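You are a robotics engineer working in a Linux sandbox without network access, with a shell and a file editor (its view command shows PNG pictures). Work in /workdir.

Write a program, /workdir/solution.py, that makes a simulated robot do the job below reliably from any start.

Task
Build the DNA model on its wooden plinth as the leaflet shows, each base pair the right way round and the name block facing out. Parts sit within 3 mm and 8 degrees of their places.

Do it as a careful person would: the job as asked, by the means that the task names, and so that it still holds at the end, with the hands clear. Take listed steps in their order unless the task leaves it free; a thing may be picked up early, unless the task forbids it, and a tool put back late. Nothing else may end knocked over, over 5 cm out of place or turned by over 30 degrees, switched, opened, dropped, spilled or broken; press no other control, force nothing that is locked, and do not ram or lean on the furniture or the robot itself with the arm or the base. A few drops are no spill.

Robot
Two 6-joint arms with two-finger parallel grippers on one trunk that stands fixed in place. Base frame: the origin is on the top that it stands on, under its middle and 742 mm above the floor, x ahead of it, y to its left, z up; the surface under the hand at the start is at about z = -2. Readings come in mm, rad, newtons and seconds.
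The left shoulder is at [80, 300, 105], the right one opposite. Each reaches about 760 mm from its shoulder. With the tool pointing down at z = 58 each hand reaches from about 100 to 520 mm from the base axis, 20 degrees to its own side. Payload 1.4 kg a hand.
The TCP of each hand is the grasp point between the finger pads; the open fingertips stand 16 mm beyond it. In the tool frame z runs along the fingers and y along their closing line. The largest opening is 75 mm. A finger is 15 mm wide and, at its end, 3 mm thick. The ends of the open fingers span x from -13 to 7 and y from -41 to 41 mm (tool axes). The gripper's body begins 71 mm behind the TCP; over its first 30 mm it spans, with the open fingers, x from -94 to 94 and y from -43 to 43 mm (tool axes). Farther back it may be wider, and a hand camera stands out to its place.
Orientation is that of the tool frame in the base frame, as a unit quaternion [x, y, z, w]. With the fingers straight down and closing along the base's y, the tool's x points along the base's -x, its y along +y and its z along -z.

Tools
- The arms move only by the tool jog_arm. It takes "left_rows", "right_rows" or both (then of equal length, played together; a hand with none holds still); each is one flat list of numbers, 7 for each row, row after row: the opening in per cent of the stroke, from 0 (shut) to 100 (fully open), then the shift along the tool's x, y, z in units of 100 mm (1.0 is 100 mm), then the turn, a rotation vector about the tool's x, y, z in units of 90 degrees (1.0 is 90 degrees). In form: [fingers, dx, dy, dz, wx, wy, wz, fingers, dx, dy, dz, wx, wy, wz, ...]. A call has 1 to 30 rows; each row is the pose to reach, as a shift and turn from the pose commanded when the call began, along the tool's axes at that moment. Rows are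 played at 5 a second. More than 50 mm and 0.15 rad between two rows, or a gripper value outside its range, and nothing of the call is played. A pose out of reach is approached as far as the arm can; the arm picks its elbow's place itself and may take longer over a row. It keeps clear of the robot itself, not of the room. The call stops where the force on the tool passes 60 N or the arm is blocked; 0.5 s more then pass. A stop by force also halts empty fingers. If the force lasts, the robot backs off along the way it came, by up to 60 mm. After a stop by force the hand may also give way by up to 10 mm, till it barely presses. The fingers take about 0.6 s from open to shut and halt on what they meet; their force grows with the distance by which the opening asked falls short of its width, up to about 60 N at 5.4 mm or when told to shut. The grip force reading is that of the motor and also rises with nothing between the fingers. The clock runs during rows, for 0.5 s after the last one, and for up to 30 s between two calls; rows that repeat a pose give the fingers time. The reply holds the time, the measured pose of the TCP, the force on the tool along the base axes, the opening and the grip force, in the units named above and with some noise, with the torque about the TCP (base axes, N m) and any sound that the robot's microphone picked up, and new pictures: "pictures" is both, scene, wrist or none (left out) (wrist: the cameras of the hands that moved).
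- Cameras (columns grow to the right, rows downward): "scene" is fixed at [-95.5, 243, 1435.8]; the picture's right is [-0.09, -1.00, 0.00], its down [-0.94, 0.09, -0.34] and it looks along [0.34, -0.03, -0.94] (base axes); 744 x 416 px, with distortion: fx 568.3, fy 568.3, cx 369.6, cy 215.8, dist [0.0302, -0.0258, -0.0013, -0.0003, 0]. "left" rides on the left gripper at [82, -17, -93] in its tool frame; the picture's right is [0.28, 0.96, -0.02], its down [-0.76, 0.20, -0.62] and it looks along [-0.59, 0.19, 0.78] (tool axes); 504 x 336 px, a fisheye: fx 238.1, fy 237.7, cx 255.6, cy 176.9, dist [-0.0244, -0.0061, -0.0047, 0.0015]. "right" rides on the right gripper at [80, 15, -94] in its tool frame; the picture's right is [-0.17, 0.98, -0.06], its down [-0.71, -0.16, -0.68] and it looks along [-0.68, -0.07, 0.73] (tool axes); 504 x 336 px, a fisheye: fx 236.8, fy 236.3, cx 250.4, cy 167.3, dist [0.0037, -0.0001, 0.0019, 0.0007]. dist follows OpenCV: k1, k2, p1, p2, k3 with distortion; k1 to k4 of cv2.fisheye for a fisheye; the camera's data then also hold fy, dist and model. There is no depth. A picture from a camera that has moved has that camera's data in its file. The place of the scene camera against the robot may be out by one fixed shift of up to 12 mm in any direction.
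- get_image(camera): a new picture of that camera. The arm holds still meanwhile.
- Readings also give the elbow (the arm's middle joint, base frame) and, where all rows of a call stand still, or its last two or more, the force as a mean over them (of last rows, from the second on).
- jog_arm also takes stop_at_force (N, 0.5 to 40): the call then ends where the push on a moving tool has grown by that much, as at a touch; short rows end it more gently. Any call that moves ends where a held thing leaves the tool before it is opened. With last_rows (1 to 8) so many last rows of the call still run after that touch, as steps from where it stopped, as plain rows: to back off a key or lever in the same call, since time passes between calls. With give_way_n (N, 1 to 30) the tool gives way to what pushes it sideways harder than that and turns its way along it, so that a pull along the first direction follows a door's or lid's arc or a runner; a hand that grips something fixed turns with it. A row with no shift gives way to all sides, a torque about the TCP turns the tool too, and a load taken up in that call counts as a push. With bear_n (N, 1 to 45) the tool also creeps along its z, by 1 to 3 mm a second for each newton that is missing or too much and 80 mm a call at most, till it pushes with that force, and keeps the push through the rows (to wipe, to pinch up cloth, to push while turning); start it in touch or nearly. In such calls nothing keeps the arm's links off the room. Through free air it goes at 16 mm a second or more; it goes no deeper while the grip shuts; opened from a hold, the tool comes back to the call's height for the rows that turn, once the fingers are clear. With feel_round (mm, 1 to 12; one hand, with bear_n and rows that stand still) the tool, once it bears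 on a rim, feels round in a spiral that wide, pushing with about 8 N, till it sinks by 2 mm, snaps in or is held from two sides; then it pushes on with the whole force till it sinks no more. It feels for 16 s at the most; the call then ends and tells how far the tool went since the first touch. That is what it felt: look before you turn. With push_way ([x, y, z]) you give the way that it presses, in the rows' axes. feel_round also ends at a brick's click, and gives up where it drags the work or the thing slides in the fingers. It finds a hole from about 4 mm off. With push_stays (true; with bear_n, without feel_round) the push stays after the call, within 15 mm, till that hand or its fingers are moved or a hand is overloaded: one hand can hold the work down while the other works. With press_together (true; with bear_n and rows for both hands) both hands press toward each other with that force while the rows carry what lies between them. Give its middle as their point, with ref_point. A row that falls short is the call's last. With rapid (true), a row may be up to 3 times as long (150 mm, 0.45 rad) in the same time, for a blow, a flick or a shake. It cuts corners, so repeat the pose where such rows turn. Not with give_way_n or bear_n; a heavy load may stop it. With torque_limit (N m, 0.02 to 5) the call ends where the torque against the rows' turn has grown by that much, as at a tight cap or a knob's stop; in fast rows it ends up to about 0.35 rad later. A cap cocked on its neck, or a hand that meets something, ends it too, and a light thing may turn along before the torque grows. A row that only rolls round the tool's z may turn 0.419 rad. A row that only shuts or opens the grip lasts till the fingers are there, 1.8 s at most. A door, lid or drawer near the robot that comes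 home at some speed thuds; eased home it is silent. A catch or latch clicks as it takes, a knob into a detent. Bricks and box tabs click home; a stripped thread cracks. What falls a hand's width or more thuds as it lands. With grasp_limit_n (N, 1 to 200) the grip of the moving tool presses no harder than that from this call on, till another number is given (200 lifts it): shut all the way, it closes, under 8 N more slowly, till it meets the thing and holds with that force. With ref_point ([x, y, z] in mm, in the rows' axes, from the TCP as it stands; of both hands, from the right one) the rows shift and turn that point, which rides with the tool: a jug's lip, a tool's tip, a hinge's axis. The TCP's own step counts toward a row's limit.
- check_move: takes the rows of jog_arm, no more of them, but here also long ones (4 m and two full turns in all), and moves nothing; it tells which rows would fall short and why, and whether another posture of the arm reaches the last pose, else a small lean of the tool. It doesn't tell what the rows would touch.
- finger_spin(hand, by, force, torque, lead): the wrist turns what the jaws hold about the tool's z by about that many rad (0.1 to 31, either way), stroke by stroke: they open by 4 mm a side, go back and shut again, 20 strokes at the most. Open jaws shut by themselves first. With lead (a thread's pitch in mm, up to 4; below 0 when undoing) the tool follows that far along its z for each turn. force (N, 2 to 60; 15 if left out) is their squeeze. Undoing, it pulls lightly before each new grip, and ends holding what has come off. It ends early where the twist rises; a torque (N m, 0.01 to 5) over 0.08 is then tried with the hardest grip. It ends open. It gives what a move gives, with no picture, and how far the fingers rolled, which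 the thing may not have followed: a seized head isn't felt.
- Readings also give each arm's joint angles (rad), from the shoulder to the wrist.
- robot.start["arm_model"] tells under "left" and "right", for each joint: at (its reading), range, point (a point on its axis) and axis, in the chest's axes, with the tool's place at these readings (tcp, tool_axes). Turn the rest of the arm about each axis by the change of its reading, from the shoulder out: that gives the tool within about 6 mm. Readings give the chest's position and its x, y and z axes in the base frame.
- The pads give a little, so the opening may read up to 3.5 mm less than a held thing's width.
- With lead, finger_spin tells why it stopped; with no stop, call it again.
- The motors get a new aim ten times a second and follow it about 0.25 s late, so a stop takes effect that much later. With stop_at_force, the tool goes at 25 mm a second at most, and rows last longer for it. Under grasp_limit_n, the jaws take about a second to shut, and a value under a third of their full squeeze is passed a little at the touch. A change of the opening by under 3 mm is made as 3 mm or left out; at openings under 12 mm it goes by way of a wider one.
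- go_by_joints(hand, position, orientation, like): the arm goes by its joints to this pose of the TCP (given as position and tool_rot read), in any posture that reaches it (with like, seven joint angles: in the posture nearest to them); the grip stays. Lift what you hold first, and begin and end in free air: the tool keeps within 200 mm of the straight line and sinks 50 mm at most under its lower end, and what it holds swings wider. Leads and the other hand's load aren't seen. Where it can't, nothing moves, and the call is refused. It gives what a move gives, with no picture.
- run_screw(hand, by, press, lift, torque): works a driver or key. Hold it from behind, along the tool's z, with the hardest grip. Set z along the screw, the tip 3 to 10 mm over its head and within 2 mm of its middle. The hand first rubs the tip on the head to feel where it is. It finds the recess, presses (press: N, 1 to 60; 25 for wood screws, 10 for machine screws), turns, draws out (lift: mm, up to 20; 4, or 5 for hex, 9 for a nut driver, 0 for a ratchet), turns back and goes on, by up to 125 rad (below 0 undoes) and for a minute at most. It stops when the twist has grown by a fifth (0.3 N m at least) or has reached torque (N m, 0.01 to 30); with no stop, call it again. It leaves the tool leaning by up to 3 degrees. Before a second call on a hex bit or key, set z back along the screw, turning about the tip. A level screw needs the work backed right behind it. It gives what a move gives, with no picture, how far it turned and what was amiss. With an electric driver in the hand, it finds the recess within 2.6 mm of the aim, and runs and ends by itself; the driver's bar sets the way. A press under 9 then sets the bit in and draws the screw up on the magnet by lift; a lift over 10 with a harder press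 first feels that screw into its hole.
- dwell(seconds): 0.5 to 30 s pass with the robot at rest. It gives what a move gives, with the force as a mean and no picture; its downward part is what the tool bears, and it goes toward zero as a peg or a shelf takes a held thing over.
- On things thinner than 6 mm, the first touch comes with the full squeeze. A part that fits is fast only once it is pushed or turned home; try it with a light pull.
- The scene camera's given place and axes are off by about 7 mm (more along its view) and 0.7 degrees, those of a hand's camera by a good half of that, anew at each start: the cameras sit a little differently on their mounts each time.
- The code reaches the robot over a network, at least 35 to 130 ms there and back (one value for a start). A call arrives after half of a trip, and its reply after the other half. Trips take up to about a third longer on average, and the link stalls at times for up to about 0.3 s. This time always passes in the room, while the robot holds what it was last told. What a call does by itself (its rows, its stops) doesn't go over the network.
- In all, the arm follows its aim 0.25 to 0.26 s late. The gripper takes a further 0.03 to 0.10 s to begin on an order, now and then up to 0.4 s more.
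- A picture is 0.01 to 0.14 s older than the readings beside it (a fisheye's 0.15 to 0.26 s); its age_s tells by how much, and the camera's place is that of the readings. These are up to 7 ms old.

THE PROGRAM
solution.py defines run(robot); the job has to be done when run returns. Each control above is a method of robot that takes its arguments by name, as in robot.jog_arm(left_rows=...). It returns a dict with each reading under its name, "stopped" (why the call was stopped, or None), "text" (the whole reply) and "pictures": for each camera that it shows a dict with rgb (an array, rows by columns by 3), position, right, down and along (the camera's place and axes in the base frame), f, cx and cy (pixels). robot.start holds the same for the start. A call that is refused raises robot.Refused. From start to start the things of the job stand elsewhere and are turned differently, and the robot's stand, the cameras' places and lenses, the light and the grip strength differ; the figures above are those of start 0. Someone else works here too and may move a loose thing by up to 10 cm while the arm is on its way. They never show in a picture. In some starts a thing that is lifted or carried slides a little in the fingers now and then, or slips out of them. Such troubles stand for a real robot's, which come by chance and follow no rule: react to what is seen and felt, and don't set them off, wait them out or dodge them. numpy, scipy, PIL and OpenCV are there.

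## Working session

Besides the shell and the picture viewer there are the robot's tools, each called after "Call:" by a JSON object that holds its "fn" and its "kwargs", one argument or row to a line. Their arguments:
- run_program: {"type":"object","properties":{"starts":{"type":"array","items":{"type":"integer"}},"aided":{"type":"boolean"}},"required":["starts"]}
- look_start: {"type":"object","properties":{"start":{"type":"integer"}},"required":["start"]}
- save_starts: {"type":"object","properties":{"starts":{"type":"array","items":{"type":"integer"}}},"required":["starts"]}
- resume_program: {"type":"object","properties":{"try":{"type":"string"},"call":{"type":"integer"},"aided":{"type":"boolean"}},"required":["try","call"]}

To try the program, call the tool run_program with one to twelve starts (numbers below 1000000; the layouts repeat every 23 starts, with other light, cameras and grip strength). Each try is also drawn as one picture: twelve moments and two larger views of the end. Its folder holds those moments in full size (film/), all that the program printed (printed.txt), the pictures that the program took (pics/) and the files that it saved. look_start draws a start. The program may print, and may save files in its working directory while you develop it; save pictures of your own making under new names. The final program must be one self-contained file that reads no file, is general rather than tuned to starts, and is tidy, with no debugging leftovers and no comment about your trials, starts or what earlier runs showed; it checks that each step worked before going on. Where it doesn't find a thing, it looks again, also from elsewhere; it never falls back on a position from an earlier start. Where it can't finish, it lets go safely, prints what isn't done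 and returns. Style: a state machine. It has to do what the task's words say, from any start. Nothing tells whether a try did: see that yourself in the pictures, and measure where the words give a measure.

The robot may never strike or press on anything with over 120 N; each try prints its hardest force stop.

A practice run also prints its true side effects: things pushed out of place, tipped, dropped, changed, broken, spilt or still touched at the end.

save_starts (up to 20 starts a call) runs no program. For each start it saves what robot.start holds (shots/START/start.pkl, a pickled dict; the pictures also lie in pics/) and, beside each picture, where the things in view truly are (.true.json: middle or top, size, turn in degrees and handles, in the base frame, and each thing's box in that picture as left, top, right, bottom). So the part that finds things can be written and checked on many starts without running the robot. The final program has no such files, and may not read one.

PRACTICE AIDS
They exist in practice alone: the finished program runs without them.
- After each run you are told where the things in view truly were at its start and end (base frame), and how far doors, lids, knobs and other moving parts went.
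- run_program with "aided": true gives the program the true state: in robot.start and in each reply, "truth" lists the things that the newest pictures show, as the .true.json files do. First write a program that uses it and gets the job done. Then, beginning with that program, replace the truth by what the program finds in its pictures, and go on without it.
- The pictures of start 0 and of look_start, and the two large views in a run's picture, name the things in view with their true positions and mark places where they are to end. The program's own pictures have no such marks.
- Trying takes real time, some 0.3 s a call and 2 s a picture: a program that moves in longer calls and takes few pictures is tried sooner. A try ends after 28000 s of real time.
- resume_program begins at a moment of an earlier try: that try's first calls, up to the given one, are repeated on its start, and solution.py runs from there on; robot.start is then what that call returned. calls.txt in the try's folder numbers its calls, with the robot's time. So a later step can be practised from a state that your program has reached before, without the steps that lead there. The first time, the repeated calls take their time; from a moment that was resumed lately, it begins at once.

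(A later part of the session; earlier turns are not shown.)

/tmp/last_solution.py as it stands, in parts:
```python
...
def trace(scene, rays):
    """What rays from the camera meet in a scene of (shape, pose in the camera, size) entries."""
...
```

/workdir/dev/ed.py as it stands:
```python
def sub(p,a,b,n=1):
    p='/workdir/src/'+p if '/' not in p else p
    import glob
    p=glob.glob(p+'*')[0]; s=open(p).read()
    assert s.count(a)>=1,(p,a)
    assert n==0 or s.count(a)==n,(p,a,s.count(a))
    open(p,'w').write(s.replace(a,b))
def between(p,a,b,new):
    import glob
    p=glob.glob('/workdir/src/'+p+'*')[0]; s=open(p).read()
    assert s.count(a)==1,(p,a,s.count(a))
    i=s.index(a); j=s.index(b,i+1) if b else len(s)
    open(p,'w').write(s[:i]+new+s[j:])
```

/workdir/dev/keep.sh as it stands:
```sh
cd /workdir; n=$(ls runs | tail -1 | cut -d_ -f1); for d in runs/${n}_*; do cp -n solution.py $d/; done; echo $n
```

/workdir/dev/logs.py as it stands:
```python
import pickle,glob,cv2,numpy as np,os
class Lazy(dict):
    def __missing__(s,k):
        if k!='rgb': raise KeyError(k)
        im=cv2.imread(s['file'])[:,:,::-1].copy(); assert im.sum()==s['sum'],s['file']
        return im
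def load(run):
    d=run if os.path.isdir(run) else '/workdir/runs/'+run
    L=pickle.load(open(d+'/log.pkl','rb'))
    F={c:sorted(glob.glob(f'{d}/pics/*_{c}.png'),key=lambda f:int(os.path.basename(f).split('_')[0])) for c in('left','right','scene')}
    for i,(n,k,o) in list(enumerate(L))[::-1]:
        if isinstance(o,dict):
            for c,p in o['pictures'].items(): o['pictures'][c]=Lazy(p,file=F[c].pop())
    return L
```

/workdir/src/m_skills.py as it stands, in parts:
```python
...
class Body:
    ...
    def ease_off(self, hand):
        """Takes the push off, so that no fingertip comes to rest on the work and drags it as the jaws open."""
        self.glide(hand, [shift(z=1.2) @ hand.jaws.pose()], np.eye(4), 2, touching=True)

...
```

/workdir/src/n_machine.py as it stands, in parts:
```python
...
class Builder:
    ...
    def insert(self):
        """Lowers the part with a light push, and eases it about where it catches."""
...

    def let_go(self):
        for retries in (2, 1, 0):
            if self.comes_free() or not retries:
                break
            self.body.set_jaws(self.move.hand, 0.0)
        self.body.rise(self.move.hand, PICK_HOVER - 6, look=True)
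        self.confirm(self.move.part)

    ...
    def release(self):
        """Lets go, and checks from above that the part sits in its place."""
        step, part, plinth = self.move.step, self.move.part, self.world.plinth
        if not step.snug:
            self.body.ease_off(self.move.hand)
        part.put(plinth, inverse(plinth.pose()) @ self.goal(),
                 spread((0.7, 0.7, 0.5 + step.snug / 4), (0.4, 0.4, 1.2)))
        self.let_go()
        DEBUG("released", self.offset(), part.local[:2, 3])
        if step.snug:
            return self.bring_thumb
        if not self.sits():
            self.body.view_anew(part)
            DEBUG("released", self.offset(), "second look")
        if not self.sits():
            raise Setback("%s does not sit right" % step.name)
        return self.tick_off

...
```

Call:
{"fn": "run_program", "kwargs": {
  "starts": [300,303,304,5016,305,308],
  "aided": true
}}

```text
start 300: the program ran to its end; ended at 1010 s after 461 calls; force stops 0; side effects: none; picture: runs/049_start300/film.png
truly, at the start (base frame, mm): model plinth middle [246.0, 223.0, 28.0], turned -95.0 degrees; name block middle [363.0, -167.0, 10.0], turned 28.0 degrees; backbone rung middle [268.0, 335.0, 14.0], turned -18.0 degrees; green and red base pair middle [202.0, -33.0, 4.0], turned -11.0 degrees; backbone rung middle [226.0, 469.0, 14.0], turned 20.0 degrees; green and red base pair middle [239.0, -118.0, 4.0], turned -8.0 degrees; backbone rung middle [284.0, 550.0, 14.0], turned -17.0 degrees; yellow and blue base pair middle [194.0, 13.0, 4.0], turned -5.0 degrees; backbone rung middle [296.0, 704.0, 14.0], turned 178.0 degrees; yellow and blue base pair middle [359.0, 44.0, 4.0], turned 3.0 degrees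; backbone rung middle [419.0, 191.0, 14.0], turned -100.0 degrees; yellow and blue base pair middle [181.0, 74.0, 4.0], turned 167.0 degrees; backbone rung middle [532.0, 606.0, 14.0], turned -155.0 degrees; green and red base pair middle [396.0, -82.0, 4.0], turned -4.0 degrees; backbone rung middle [467.0, 504.0, 14.0], turned 160.0 degrees; green and red base pair middle [406.0, 85.0, 4.0], turned -29.0 degrees
truly, at the end (base frame, mm): model plinth middle [246.0, 223.0, 28.0], turned -95.0 degrees; name block middle [189.0, 228.0, 33.0], turned -95.0 degrees; backbone rung middle [246.0, 223.0, 63.0], turned -115.0 degrees; green and red base pair middle [245.0, 224.0, 164.0], turned -115.0 degrees; backbone rung middle [245.0, 224.0, 123.0], turned 173.0 degrees; green and red base pair middle [244.0, 224.0, 204.0], turned 137.0 degrees; backbone rung middle [245.0, 223.0, 103.0], turned -43.0 degrees; yellow and blue base pair middle [245.0, 224.0, 124.0], turned -7.0 degrees; backbone rung middle [245.0, 224.0, 163.0], turned 65.0 degrees; yellow and blue base pair middle [245.0, 223.0, 104.0], turned -43.0 degrees; backbone rung middle [245.0, 223.0, 83.0], turned -79.0 degrees; yellow and blue base pair middle [245.0, 224.0, 144.0], turned -151.0 degrees; backbone rung middle [244.0, 224.0, 203.0], turned 137.0 degrees; green and red base pair middle [244.0, 224.0, 184.0], turned 101.0 degrees; backbone rung middle [245.0, 224.0, 143.0], turned 29.0 degrees; green and red base pair middle [246.0, 223.0, 64.0], turned -115.0 degrees
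30 moves 4 setbacks; The model is built.

start 303: the program ran to its end; ended at 835 s after 392 calls; force stops 0; side effects: none; picture: runs/049_start303/film.png
truly, at the start (base frame, mm): model plinth middle [335.0, -136.0, 17.0], turned 91.0 degrees; name block middle [468.0, -459.0, 1.0], turned 0.0 degrees; backbone rung middle [247.0, 38.0, 4.0], turned 24.0 degrees; green and red base pair middle [459.0, -209.0, -4.0], turned -23.0 degrees; backbone rung middle [486.0, -117.0, 4.0], turned 101.0 degrees; green and red base pair middle [434.0, -333.0, -4.0], turned -160.0 degrees; backbone rung middle [325.0, 207.0, 4.0], turned 19.0 degrees; yellow and blue base pair middle [318.0, -460.0, -4.0], turned -180.0 degrees; backbone rung middle [258.0, 312.0, 4.0], turned -100.0 degrees; yellow and blue base pair middle [272.0, -294.0, -4.0], turned 5.0 degrees; backbone rung middle [139.0, 90.0, 4.0], turned 175.0 degrees; yellow and blue base pair middle [394.0, -293.0, -4.0], turned 12.0 degrees; backbone rung middle [551.0, 102.0, 4.0], turned -175.0 degrees; green and red base pair middle [226.0, -251.0, -4.0], turned -180.0 degrees; backbone rung middle [520.0, 191.0, 4.0], turned -177.0 degrees; green and red base pair middle [320.0, -400.0, -4.0], turned 173.0 degrees
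truly, at the end (base frame, mm): model plinth middle [335.0, -136.0, 17.0], turned 91.0 degrees; name block middle [386.0, -135.0, 21.0], turned 91.0 degrees; backbone rung middle [335.0, -136.0, 48.0], turned 71.0 degrees; green and red base pair middle [335.0, -136.0, 49.0], turned 71.0 degrees; backbone rung middle [336.0, -136.0, 65.0], turned 108.0 degrees; green and red base pair middle [336.0, -137.0, 155.0], turned -73.0 degrees; backbone rung middle [335.0, -136.0, 101.0], turned -1.0 degrees; yellow and blue base pair middle [335.0, -136.0, 102.0], turned 179.0 degrees; backbone rung middle [336.0, -137.0, 171.0], turned 143.0 degrees; yellow and blue base pair middle [336.0, -137.0, 120.0], turned 35.0 degrees; backbone rung middle [336.0, -137.0, 189.0], turned 0.0 degrees; yellow and blue base pair middle [336.0, -136.0, 84.0], turned 143.0 degrees; backbone rung middle [336.0, -137.0, 136.0], turned 71.0 degrees; green and red base pair middle [336.0, -136.0, 67.0], turned -73.0 degrees; backbone rung middle [336.0, -137.0, 154.0], turned 107.0 degrees; green and red base pair middle [336.0, -137.0, 173.0], turned -36.0 degrees
28 moves 1 setbacks; The model is built.

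start 304: the program ran to its end; ended at 827 s after 394 calls; force stops 0; side effects: none; picture: runs/049_start304/film.png
truly, at the start (base frame, mm): model plinth middle [222.0, -231.0, 19.0], turned -94.0 degrees; name block middle [320.0, -634.0, 3.0], turned -146.0 degrees; backbone rung middle [333.0, -90.0, 6.0], turned 179.0 degrees; green and red base pair middle [218.0, -478.0, -2.0], turned 4.0 degrees; backbone rung middle [133.0, 183.0, 6.0], turned 61.0 degrees; green and red base pair middle [399.0, -439.0, -2.0], turned 175.0 degrees; backbone rung middle [224.0, 80.0, 6.0], turned 0.0 degrees; yellow and blue base pair middle [204.0, -339.0, -2.0], turned -21.0 degrees; backbone rung middle [54.0, -166.0, 6.0], turned -5.0 degrees; yellow and blue base pair middle [374.0, -494.0, -2.0], turned -45.0 degrees; backbone rung middle [424.0, -230.0, 6.0], turned 154.0 degrees; yellow and blue base pair middle [325.0, -344.0, -2.0], turned 159.0 degrees; backbone rung middle [507.0, -46.0, 6.0], turned -24.0 degrees; green and red base pair middle [433.0, -326.0, -2.0], turned 4.0 degrees; backbone rung middle [497.0, 115.0, 6.0], turned -23.0 degrees; green and red base pair middle [342.0, -396.0, -2.0], turned -7.0 degrees
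truly, at the end (base frame, mm): model plinth middle [222.0, -231.0, 19.0], turned -94.0 degrees; name block middle [172.0, -228.0, 23.0], turned -94.0 degrees; backbone rung middle [222.0, -231.0, 50.0], turned -114.0 degrees; green and red base pair middle [222.0, -231.0, 174.0], turned 138.0 degrees; backbone rung middle [223.0, -231.0, 155.0], turned -77.0 degrees; green and red base pair middle [222.0, -231.0, 51.0], turned -113.0 degrees; backbone rung middle [222.0, -231.0, 85.0], turned -41.0 degrees; yellow and blue base pair middle [222.0, -231.0, 86.0], turned -41.0 degrees; backbone rung middle [222.0, -231.0, 120.0], turned 30.0 degrees; yellow and blue base pair middle [222.0, -231.0, 104.0], turned -6.0 degrees; backbone rung middle [222.0, -231.0, 67.0], turned 103.0 degrees; yellow and blue base pair middle [223.0, -231.0, 121.0], turned -150.0 degrees; backbone rung middle [222.0, -231.0, 138.0], turned -114.0 degrees; green and red base pair middle [222.0, -231.0, 157.0], turned 103.0 degrees; backbone rung middle [222.0, -231.0, 173.0], turned -41.0 degrees; green and red base pair middle [222.0, -231.0, 69.0], turned 103.0 degrees
25 moves 2 setbacks; The model is built.

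start 5016: the program ran to its end; ended at 773 s after 365 calls; force stops 0; side effects: none; picture: runs/049_start5016/film.png
truly, at the start (base frame, mm): model plinth middle [298.0, -190.0, 19.0], turned -49.0 degrees; name block middle [578.0, -510.0, 3.0], turned 12.0 degrees; backbone rung middle [345.0, -34.0, 6.0], turned 23.0 degrees; green and red base pair middle [186.0, -452.0, -3.0], turned -25.0 degrees; backbone rung middle [329.0, 70.0, 6.0], turned -6.0 degrees; green and red base pair middle [331.0, -444.0, -3.0], turned 177.0 degrees; backbone rung middle [253.0, 162.0, 6.0], turned -1.0 degrees; yellow and blue base pair middle [451.0, -491.0, -3.0], turned 0.0 degrees; backbone rung middle [263.0, 328.0, 6.0], turned -67.0 degrees; yellow and blue base pair middle [487.0, -289.0, -3.0], turned -15.0 degrees; backbone rung middle [534.0, -210.0, 6.0], turned -94.0 degrees; yellow and blue base pair middle [331.0, -378.0, -3.0], turned -173.0 degrees; backbone rung middle [455.0, -46.0, 6.0], turned -92.0 degrees; green and red base pair middle [439.0, -413.0, -3.0], turned 10.0 degrees; backbone rung middle [587.0, 99.0, 6.0], turned -30.0 degrees; green and red base pair middle [483.0, -363.0, -3.0], turned -12.0 degrees
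truly, at the end (base frame, mm): model plinth middle [298.0, -190.0, 19.0], turned -49.0 degrees; name block middle [260.0, -224.0, 23.0], turned -49.0 degrees; backbone rung middle [298.0, -190.0, 50.0], turned -69.0 degrees; green and red base pair middle [298.0, -190.0, 142.0], turned -69.0 degrees; backbone rung middle [298.0, -190.0, 68.0], turned -33.0 degrees; green and red base pair middle [298.0, -190.0, 70.0], turned 147.0 degrees; backbone rung middle [298.0, -190.0, 140.0], turned -69.0 degrees; yellow and blue base pair middle [298.0, -190.0, 196.0], turned 38.0 degrees; backbone rung middle [298.0, -190.0, 194.0], turned -142.0 degrees; yellow and blue base pair middle [298.0, -190.0, 88.0], turned 3.0 degrees; backbone rung middle [298.0, -190.0, 104.0], turned -142.0 degrees; yellow and blue base pair middle [298.0, -190.0, 124.0], turned -106.0 degrees; backbone rung middle [298.0, -190.0, 86.0], turned -178.0 degrees; green and red base pair middle [298.0, -190.0, 160.0], turned 147.0 degrees; backbone rung middle [298.0, -190.0, 158.0], turned -33.0 degrees; green and red base pair middle [298.0, -190.0, 178.0], turned -177.0 degrees
22 moves 0 setbacks; The model is built.

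start 305: the program ran to its end; ended at 798 s after 380 calls; force stops 0; side effects: none; picture: runs/049_start305/film.png
truly, at the start (base frame, mm): model plinth middle [294.0, 204.0, 24.0], turned -96.0 degrees; name block middle [433.0, -141.0, 7.0], turned -2.0 degrees; backbone rung middle [260.0, 353.0, 10.0], turned -4.0 degrees; green and red base pair middle [383.0, -96.0, 1.0], turned 175.0 degrees; backbone rung middle [410.0, 398.0, 10.0], turned -74.0 degrees; green and red base pair middle [479.0, 79.0, 1.0], turned 5.0 degrees; backbone rung middle [217.0, 424.0, 10.0], turned -1.0 degrees; yellow and blue base pair middle [422.0, -38.0, 1.0], turned 1.0 degrees; backbone rung middle [357.0, 521.0, 10.0], turned -160.0 degrees; yellow and blue base pair middle [214.0, -97.0, 1.0], turned -2.0 degrees; backbone rung middle [424.0, 206.0, 10.0], turned -72.0 degrees; yellow and blue base pair middle [199.0, -45.0, 1.0], turned -2.0 degrees; backbone rung middle [532.0, 369.0, 10.0], turned 176.0 degrees; green and red base pair middle [281.0, 73.0, 1.0], turned -4.0 degrees; backbone rung middle [249.0, 668.0, 10.0], turned -48.0 degrees; green and red base pair middle [408.0, 29.0, 1.0], turned 9.0 degrees
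truly, at the end (base frame, mm): model plinth middle [294.0, 204.0, 24.0], turned -96.0 degrees; name block middle [240.0, 210.0, 28.0], turned -95.0 degrees; backbone rung middle [293.0, 204.0, 76.0], turned -79.0 degrees; green and red base pair middle [293.0, 205.0, 172.0], turned 100.0 degrees; backbone rung middle [293.0, 204.0, 113.0], turned 172.0 degrees; green and red base pair middle [293.0, 205.0, 191.0], turned 137.0 degrees; backbone rung middle [294.0, 204.0, 94.0], turned -43.0 degrees; yellow and blue base pair middle [293.0, 204.0, 134.0], turned -152.0 degrees; backbone rung middle [294.0, 204.0, 132.0], turned -152.0 degrees; yellow and blue base pair middle [293.0, 204.0, 115.0], turned -8.0 degrees; backbone rung middle [293.0, 204.0, 57.0], turned -115.0 degrees; yellow and blue base pair middle [294.0, 204.0, 96.0], turned -43.0 degrees; backbone rung middle [294.0, 205.0, 170.0], turned 101.0 degrees; green and red base pair middle [294.0, 205.0, 58.0], turned -115.0 degrees; backbone rung middle [294.0, 205.0, 151.0], turned -116.0 degrees; green and red base pair middle [294.0, 204.0, 153.0], turned -116.0 degrees
24 moves 0 setbacks; The model is built.

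start 308: the program ran to its end; ended at 861 s after 407 calls; force stops 0; side effects: none; picture: runs/049_start308/film.png
truly, at the start (base frame, mm): model plinth middle [340.0, 187.0, 21.0], turned -105.0 degrees; name block middle [375.0, -141.0, 3.0], turned -15.0 degrees; backbone rung middle [190.0, 325.0, 6.0], turned 84.0 degrees; green and red base pair middle [228.0, -78.0, -3.0], turned 2.0 degrees; backbone rung middle [335.0, 420.0, 6.0], turned -47.0 degrees; green and red base pair middle [161.0, 37.0, -3.0], turned -30.0 degrees; backbone rung middle [273.0, 541.0, 6.0], turned -11.0 degrees; yellow and blue base pair middle [243.0, -31.0, -3.0], turned 167.0 degrees; backbone rung middle [414.0, 684.0, 6.0], turned 144.0 degrees; yellow and blue base pair middle [410.0, -42.0, -3.0], turned 179.0 degrees; backbone rung middle [489.0, 308.0, 6.0], turned -27.0 degrees; yellow and blue base pair middle [318.0, 79.0, -3.0], turned 174.0 degrees; backbone rung middle [523.0, 418.0, 6.0], turned -2.0 degrees; green and red base pair middle [375.0, -94.0, -3.0], turned -4.0 degrees; backbone rung middle [465.0, 503.0, 6.0], turned -6.0 degrees; green and red base pair middle [383.0, 11.0, -3.0], turned -2.0 degrees
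truly, at the end (base frame, mm): model plinth middle [340.0, 187.0, 21.0], turned -105.0 degrees; name block middle [285.0, 202.0, 26.0], turned -105.0 degrees; backbone rung middle [340.0, 187.0, 95.0], turned -53.0 degrees; green and red base pair middle [340.0, 188.0, 177.0], turned 91.0 degrees; backbone rung middle [340.0, 187.0, 56.0], turned -125.0 degrees; green and red base pair middle [340.0, 188.0, 157.0], turned -125.0 degrees; backbone rung middle [340.0, 188.0, 115.0], turned -17.0 degrees; yellow and blue base pair middle [340.0, 188.0, 117.0], turned -17.0 degrees; backbone rung middle [339.0, 187.0, 195.0], turned 127.0 degrees; yellow and blue base pair middle [339.0, 188.0, 137.0], turned -161.0 degrees; backbone rung middle [340.0, 187.0, 75.0], turned -89.0 degrees; yellow and blue base pair middle [339.0, 187.0, 217.0], turned -18.0 degrees; backbone rung middle [340.0, 188.0, 155.0], turned 54.0 degrees; green and red base pair middle [339.0, 187.0, 197.0], turned 127.0 degrees; backbone rung middle [340.0, 188.0, 135.0], turned 19.0 degrees; green and red base pair middle [340.0, 187.0, 77.0], turned 91.0 degrees
25 moves 0 setbacks; The model is built.
```

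```bash
cd /workdir && sh dev/keep.sh; cat > dev/cling3.py <<'E'
import sys,re,glob; sys.path.insert(0,'/workdir/dev')
from logs import load
import numpy as np
A=[]
for d in sorted(glob.glob('/workdir/runs/%s_*'%sys.argv[1])):
    L=load(d)
    for m in re.finditer(r'\[(\d+)\] opened (.*) (-?[\d.]+) (True|False)',open(d+'/trace.txt').read()):
        c=int(m[1]); side='left' if 'left_rows' in L[c][1] else 'right'; p=np.array(L[c][2][side+'_position'])
        def tower(o):
            return sorted([t for t in o['truth'] if 'centre' in t and np.linalg.norm(np.array(t['centre'][:2])-p[:2])<22 and ('pair' in t['name'] or 'rung' in t['name'])],key=lambda t:t['centre'][2])
        ta,tb=tower(L[c-1][2]),tower(L[c][2])
        if not ta or not tb: continue
        dd=np.linalg.norm(np.subtract(ta[-1]['centre'],tb[-1]['centre'])[:2]); tilt=tb[-1]['tilt']-ta[-1]['tilt']
        A.append((float(m[3]),dd,tilt,L[c-1][2][side+'_position'][2]-L[c-2][2][side+'_position'][2] if 'clock' in L[c-2][2] else 0,L[c][2][side+'_contact_force'][2]))
        if dd>2.5 or tilt>=2 or abs(float(m[3]))>3 or m[4]=='False': print(d[-8:],m[0],round(dd,1),tilt,np.round(A[-1][3:],1))
print(len(A)); print(np.percentile(np.array(A),[1,5,25,50,75,95,99],axis=0).T.round(1))
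E
python dev/cling3.py 049; grep -B3 -A1 "Setback" runs/049*/trace.txt | cut -c10-190 | head -70; grep -c "second look" runs/049*/trace.txt
```

```text
049
start304 [223] opened A-T pair 3.45 True 0.0 0 [-35.6   2.7]
start308 [338] opened G-C pair 3.96 True 0.0 0 [-34.1   2.8]
tart5016 [259] opened A-T pair -5.33 True 0.0 -1 [-34.    3.7]
tart5016 [261] opened A-T pair 4.42 True 0.0 0 [0.  0.4]
tart5016 [279] opened A-T pair -1.15 True 3.6 -1 [2.8 0.2]
121
[[ -2.7  -1.5  -0.5  -0.    0.4   1.1   3.9]
 [  0.    0.    0.    0.    1.    1.    1.9]
 [ -1.   -1.   -1.    0.    0.    0.    0. ]
 [-35.3 -33.3   0.5   1.3   1.9   3.2   4.8]
 [ -1.6  -1.1  -0.7  -0.2   0.2   1.8   4.7]]
start300/trace.txt-[103] t=219 MOVE left rung [227. 470.  -1.] -> rung 3 w 10.7 lean 0
start300/trace.txt-  [105] ADD rung [166. 471.  -2.] 0.03 
start300/trace.txt-  [105] LOSE rung [227. 470.  -1.] 11 
start300/trace.txt:Setback: the rung is not where it was
start300/trace.txt-  [107] direct cost 1.47 ideal 0.02 

start300/trace.txt-  [316] approach [ 0.22 -1.13  0.8 ] F [-0.4  1.1 -1. ] q 0.81/238 -!
start300/trace.txt-STOPPED 320 stopped in row 14 (left hand): the held thing left the tool; the commanded pose is now the measured one
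start300/trace.txt-  TEXT 320 heard: thud
start300/trace.txt:Setback: the arm was stopped: stopped in row 14 (left hand): the held thing left the tool; the commanded pose is now the measured one
start300/trace.txt-  [320] LOSE rung [202.  31. 241.] 39 

start300/trace.txt-  [370] relay cost 4.56 direct inf ideal 1.83 
start300/trace.txt-[370] t=790 MOVE right cap [ 136. -218.   -2.] -> [240. -20.] w 31.3 lean 15
start300/trace.txt-  TEXT 374 right hand out of reach, approached as far as the arm can: row 9 (row 9: the arm would meet the robot's body; short by 3.0 mm and 0.0 rad)
start300/trace.txt:Setback: the arm was stopped: a row fell short
start300/trace.txt-  [376] relay cost 6.66 direct inf ideal 1.83 

start300/trace.txt-  [380] approach [-0.91  0.1   0.71] F [-0.2 -0.3  0.4] q 0.67/64 -!
start300/trace.txt-  [386] slot 58.00 0.98 
start300/trace.txt-STOPPED 391 stopped in row 6 (right hand): the held thing left the tool; the commanded pose is now the measured one
start300/trace.txt:Setback: the arm was stopped: stopped in row 6 (right hand): the held thing left the tool; the commanded pose is now the measured one
start300/trace.txt-  [391] LOSE cap [181. -21.  11.] 23 

start303/trace.txt-[86] t=170 MOVE right rung [139.  91.  -8.] -> rung 3 w 15.2 lean -5
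start303/trace.txt-  [88] ADD rung [ 71. 164.  -8.] 0.04 
start303/trace.txt-  [88] LOSE rung [139.  91.  -8.] 28 
start303/trace.txt:Setback: the rung is not where it was
start303/trace.txt-  [90] direct cost 1.51 ideal 0.03 

start304/trace.txt-  [303] direct cost 7.97 ideal 1.65 
start304/trace.txt-[303] t=632 MOVE right G-C pair [ 127. -418.   -6.] -> base pair 9 w 20.4 lean -30
start304/trace.txt-  TEXT 307 right hand out of reach, approached as far as the arm can: row 9 (row 9: the arm would meet the robot's body; short by 3.0 mm and 0.0 rad)
start304/trace.txt:Setback: the arm was stopped: a row fell short
start304/trace.txt-  TEXT 309 right hand out of reach, approached as far as the arm can: row 1 (row 1: the arm would meet the robot's body; short by 4.0 mm and 0.0 rad)
start304/trace.txt:Setback: the arm was stopped: a row fell short
start304/trace.txt-  [309] SEARCH [] 
runs/049_start300/trace.txt:0
runs/049_start303/trace.txt:0
runs/049_start304/trace.txt:1
runs/049_start305/trace.txt:0
runs/049_start308/trace.txt:0
runs/049_start5016/trace.txt:0
```

```bash
cd /workdir && grep -B8 -A2 "second look" runs/049_start304/trace.txt | cut -c1-170; grep -B6 -A3 "\[279\] opened" runs/049_start5016/trace.txt | cut -c1-170; python - <<'E'
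import sys; sys.path.insert(0,'dev')
from ed import *
sub('n','''        if not step.snug:
            self.body.ease_off(self.move.hand)
''','')
sub('n','''    def let_go(self):
''','''    def let_go(self):
        if not (self.move.step and self.move.step.snug):
            self.body.ease_off(self.move.hand)
''')
E
grep -h "released" runs/049*/trace.txt | python -c "
import sys,re,numpy as np
A=np.array([[float(x) for x in re.findall(r'-?\d+\.\d*',l.split('released')[1])[:6]] for l in sys.stdin]); print(len(A)); print(np.percentile(np.abs(A),[50,90,95,100],axis=0).round(1))"; python dev/judge.py 049_start30{0,3,4,5,8} 049_start5016 | cut -c1-200 | tail -20
```

```text
  [272] approach [ 0.62  2.97 33.39] F [-1.2  1.8  0.3] q 0.99/178 1.00/19
  [273] approach [-1.05 -1.17 -0.07] F [-0.3  0.   0.9] q 0.85/145 0.00/0!
  [278] align [ 0.21  0.73 24.29] [ 1.06  1.65 -0.24] F [ 0.1  1.3 -0.6] q 0.91/125 0.89/164
  [280] insert 4.42 [-0.08 -1.13 -0.02] [-0.01 -0.15  0.2 ] F [ 1.  -2.4  1.9] q 0.91/125 0.89/164
  [281] insert -3.00 [-0.74 -0.3   0.18] [ 0.28  0.83 -0.08] F [ 0.6 -0.6  0.6] q 0.89/51 0.92/71
  [283] opened A-T pair 1.10 True 
  [284] slid A-T pair 0.63 0.78 [-3.47 -0.73 -1.41] [-0.71  1.07 -0.51] 
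  [284] released [-3.45 -0.99 -0.93] [-0.6   1.09 -0.42] [1.07 2.96] F [ 0.1 -1.1 -0.2] q 0.78/108 0.90/110
  [288] released [-0.23 -0.26  0.16] [0.35 0.44 0.24] second look F [-0.9 -0.7 -0.4] q 0.94/163 0.88/131
  [288] direct cost 6.88 ideal 0.49 
[288] t=598 MOVE left rung [390. 243.  -6.] -> rung 9 w 15.1 lean -45
  [267] approach [1.22 0.76 0.85] F [ 0.2 -1.2 -0.1] q 0.84/201 -!
  [272] align [-1.17  0.44 17.93] [ 0.16 -0.13 -0.14] F [ 0.4 -0.3  0.5] q 0.94/152 0.71/91
  [273] align [-0.23  0.5  18.07] [ 0.13 -0.01  0.  ] F [2.3 0.6 0. ] q 0.90/155 0.75/90
  [275] insert 6.55 [ 1.55 -1.35  7.75] [-0.08  0.26  0.33] F [ 0.5  0.3 -0.2] q 0.90/155 0.75/90
  [276] insert 0.75 [ 1.69 -1.85  0.91] [-0.07  0.15  0.44] F [ 1.3 -0.8  0.5] q 0.90/155 0.75/90
  [277] insert -3.00 [ 0.35 -0.76 -0.04] [-0.56  0.65  0.15] F [ 0.3 -0.6  2.2] q 0.73/98 0.75/100
  [279] opened A-T pair -1.15 True 
  [280] released [ 0.46 -0.61  0.  ] [ 0.22  0.5  -0.03] [-1.7   0.01] F [ 0.1  0.7 -0.4] q 0.88/108 0.75/121
  [280] direct cost 8.97 ideal 0.25 
[280] t=584 MOVE left rung [262. 327.  -6.] -> rung 9 w 15.4 lean -40
121
[[0.3 0.2 0.2 0.1 0.2 0.2]
 [0.7 0.6 0.5 0.3 0.5 0.4]
 [0.8 0.7 0.6 0.4 0.7 0.5]
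 [3.4 1.  0.9 1.5 1.1 0.8]]
049_start300 blk(0,0,0) r1(0,0,0) p1(0,0,0) r2(0,-1,0) r3(0,-1,0) p3(0,-1,0) r4(-1,-1,0) p4(-1,-1,0) r5(-1,-1,0) p5(-1,-1,0) r6(-1,-1,0) p6(-1,-1,0) p7(-1,-2,0) r8(-1,-2,0) p8(-1,-2,0)
049_start303 blk(0,-1,0) r1(0,0,0) p1(0,0,0) r2(0,-1,1) p2(0,-1,0) p3(0,-1,0) r4(0,0,0) p4(0,0,0) p5(-1,-1,0) r6(-1,-1,0) r7(-1,-1,0) p7(-1,-1,0) r8(-1,-1,0) p8(-1,-1,1) r9(-1,-1,1)
049_start304 blk(0,0,0) r1(0,0,0) p1(0,0,1) r2(0,0,1) p2(0,0,1) r3(0,0,1) p3(0,0,1) p4(0,0,0) r5(0,0,0) p5(0,1,0) r6(0,0,0) r7(0,1,1) p7(0,0,1) r8(0,0,1) p8(0,0,0)
049_start305 blk(0,0,1) r1(0,-1,1) p1(-1,0,1) r2(0,-1,1) r3(0,0,1) p3(0,0,1) r4(0,-1,0) p4(0,-1,0) r5(0,0,0) p5(0,-1,0) r6(-1,0,0) p6(0,0,0) r7(-1,0,1) p7(-1,-1,0) p8(-1,-1,1)
049_start308 blk(0,0,0) r1(0,0,0) r2(0,0,0) p2(0,0,0) r3(0,0,0) r4(-1,0,0) p4(-1,0,0) r5(-1,0,0) p5(-1,-1,0) r6(-1,0,-1) p6(-1,0,0) p7(-1,0,0) r8(0,-1,0) p8(0,-1,0) p9(0,-1,-1)
049_start5016 blk(1,1,0) r1(0,0,0) r2(0,0,0) p2(0,0,0) r3(0,0,-1) p3(0,0,0) r4(0,0,-1) p5(0,0,-1) r6(0,0,0) p6(0,0,0) r7(0,0,0) p7(0,0,0) p8(0,0,0) r9(0,0,-1) p9(0,0,-1)
```

```bash
cd /workdir && python dev/final.py && cp solution.py /tmp/final_v5.py && rm -rf /tmp/src_v5 && cp -r src /tmp/src_v5; grep -n "DEBUG\|pickle\|open(\|truth\|traceback\|VERBOSE" solution.py; wc -l solution.py
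```

```text
undefined set()
2911 lines; long: [] trailing: [] blank3: 0
1044:        self.cells = cells[self.is_open(cells)]
1103:    def is_open(self, places):
1389:                        and borne and self.world.is_open([place])[0]):
1621:             else world.is_open(cells[..., :2].reshape(-1, 2)).reshape(best.shape))
2910 solution.py
```

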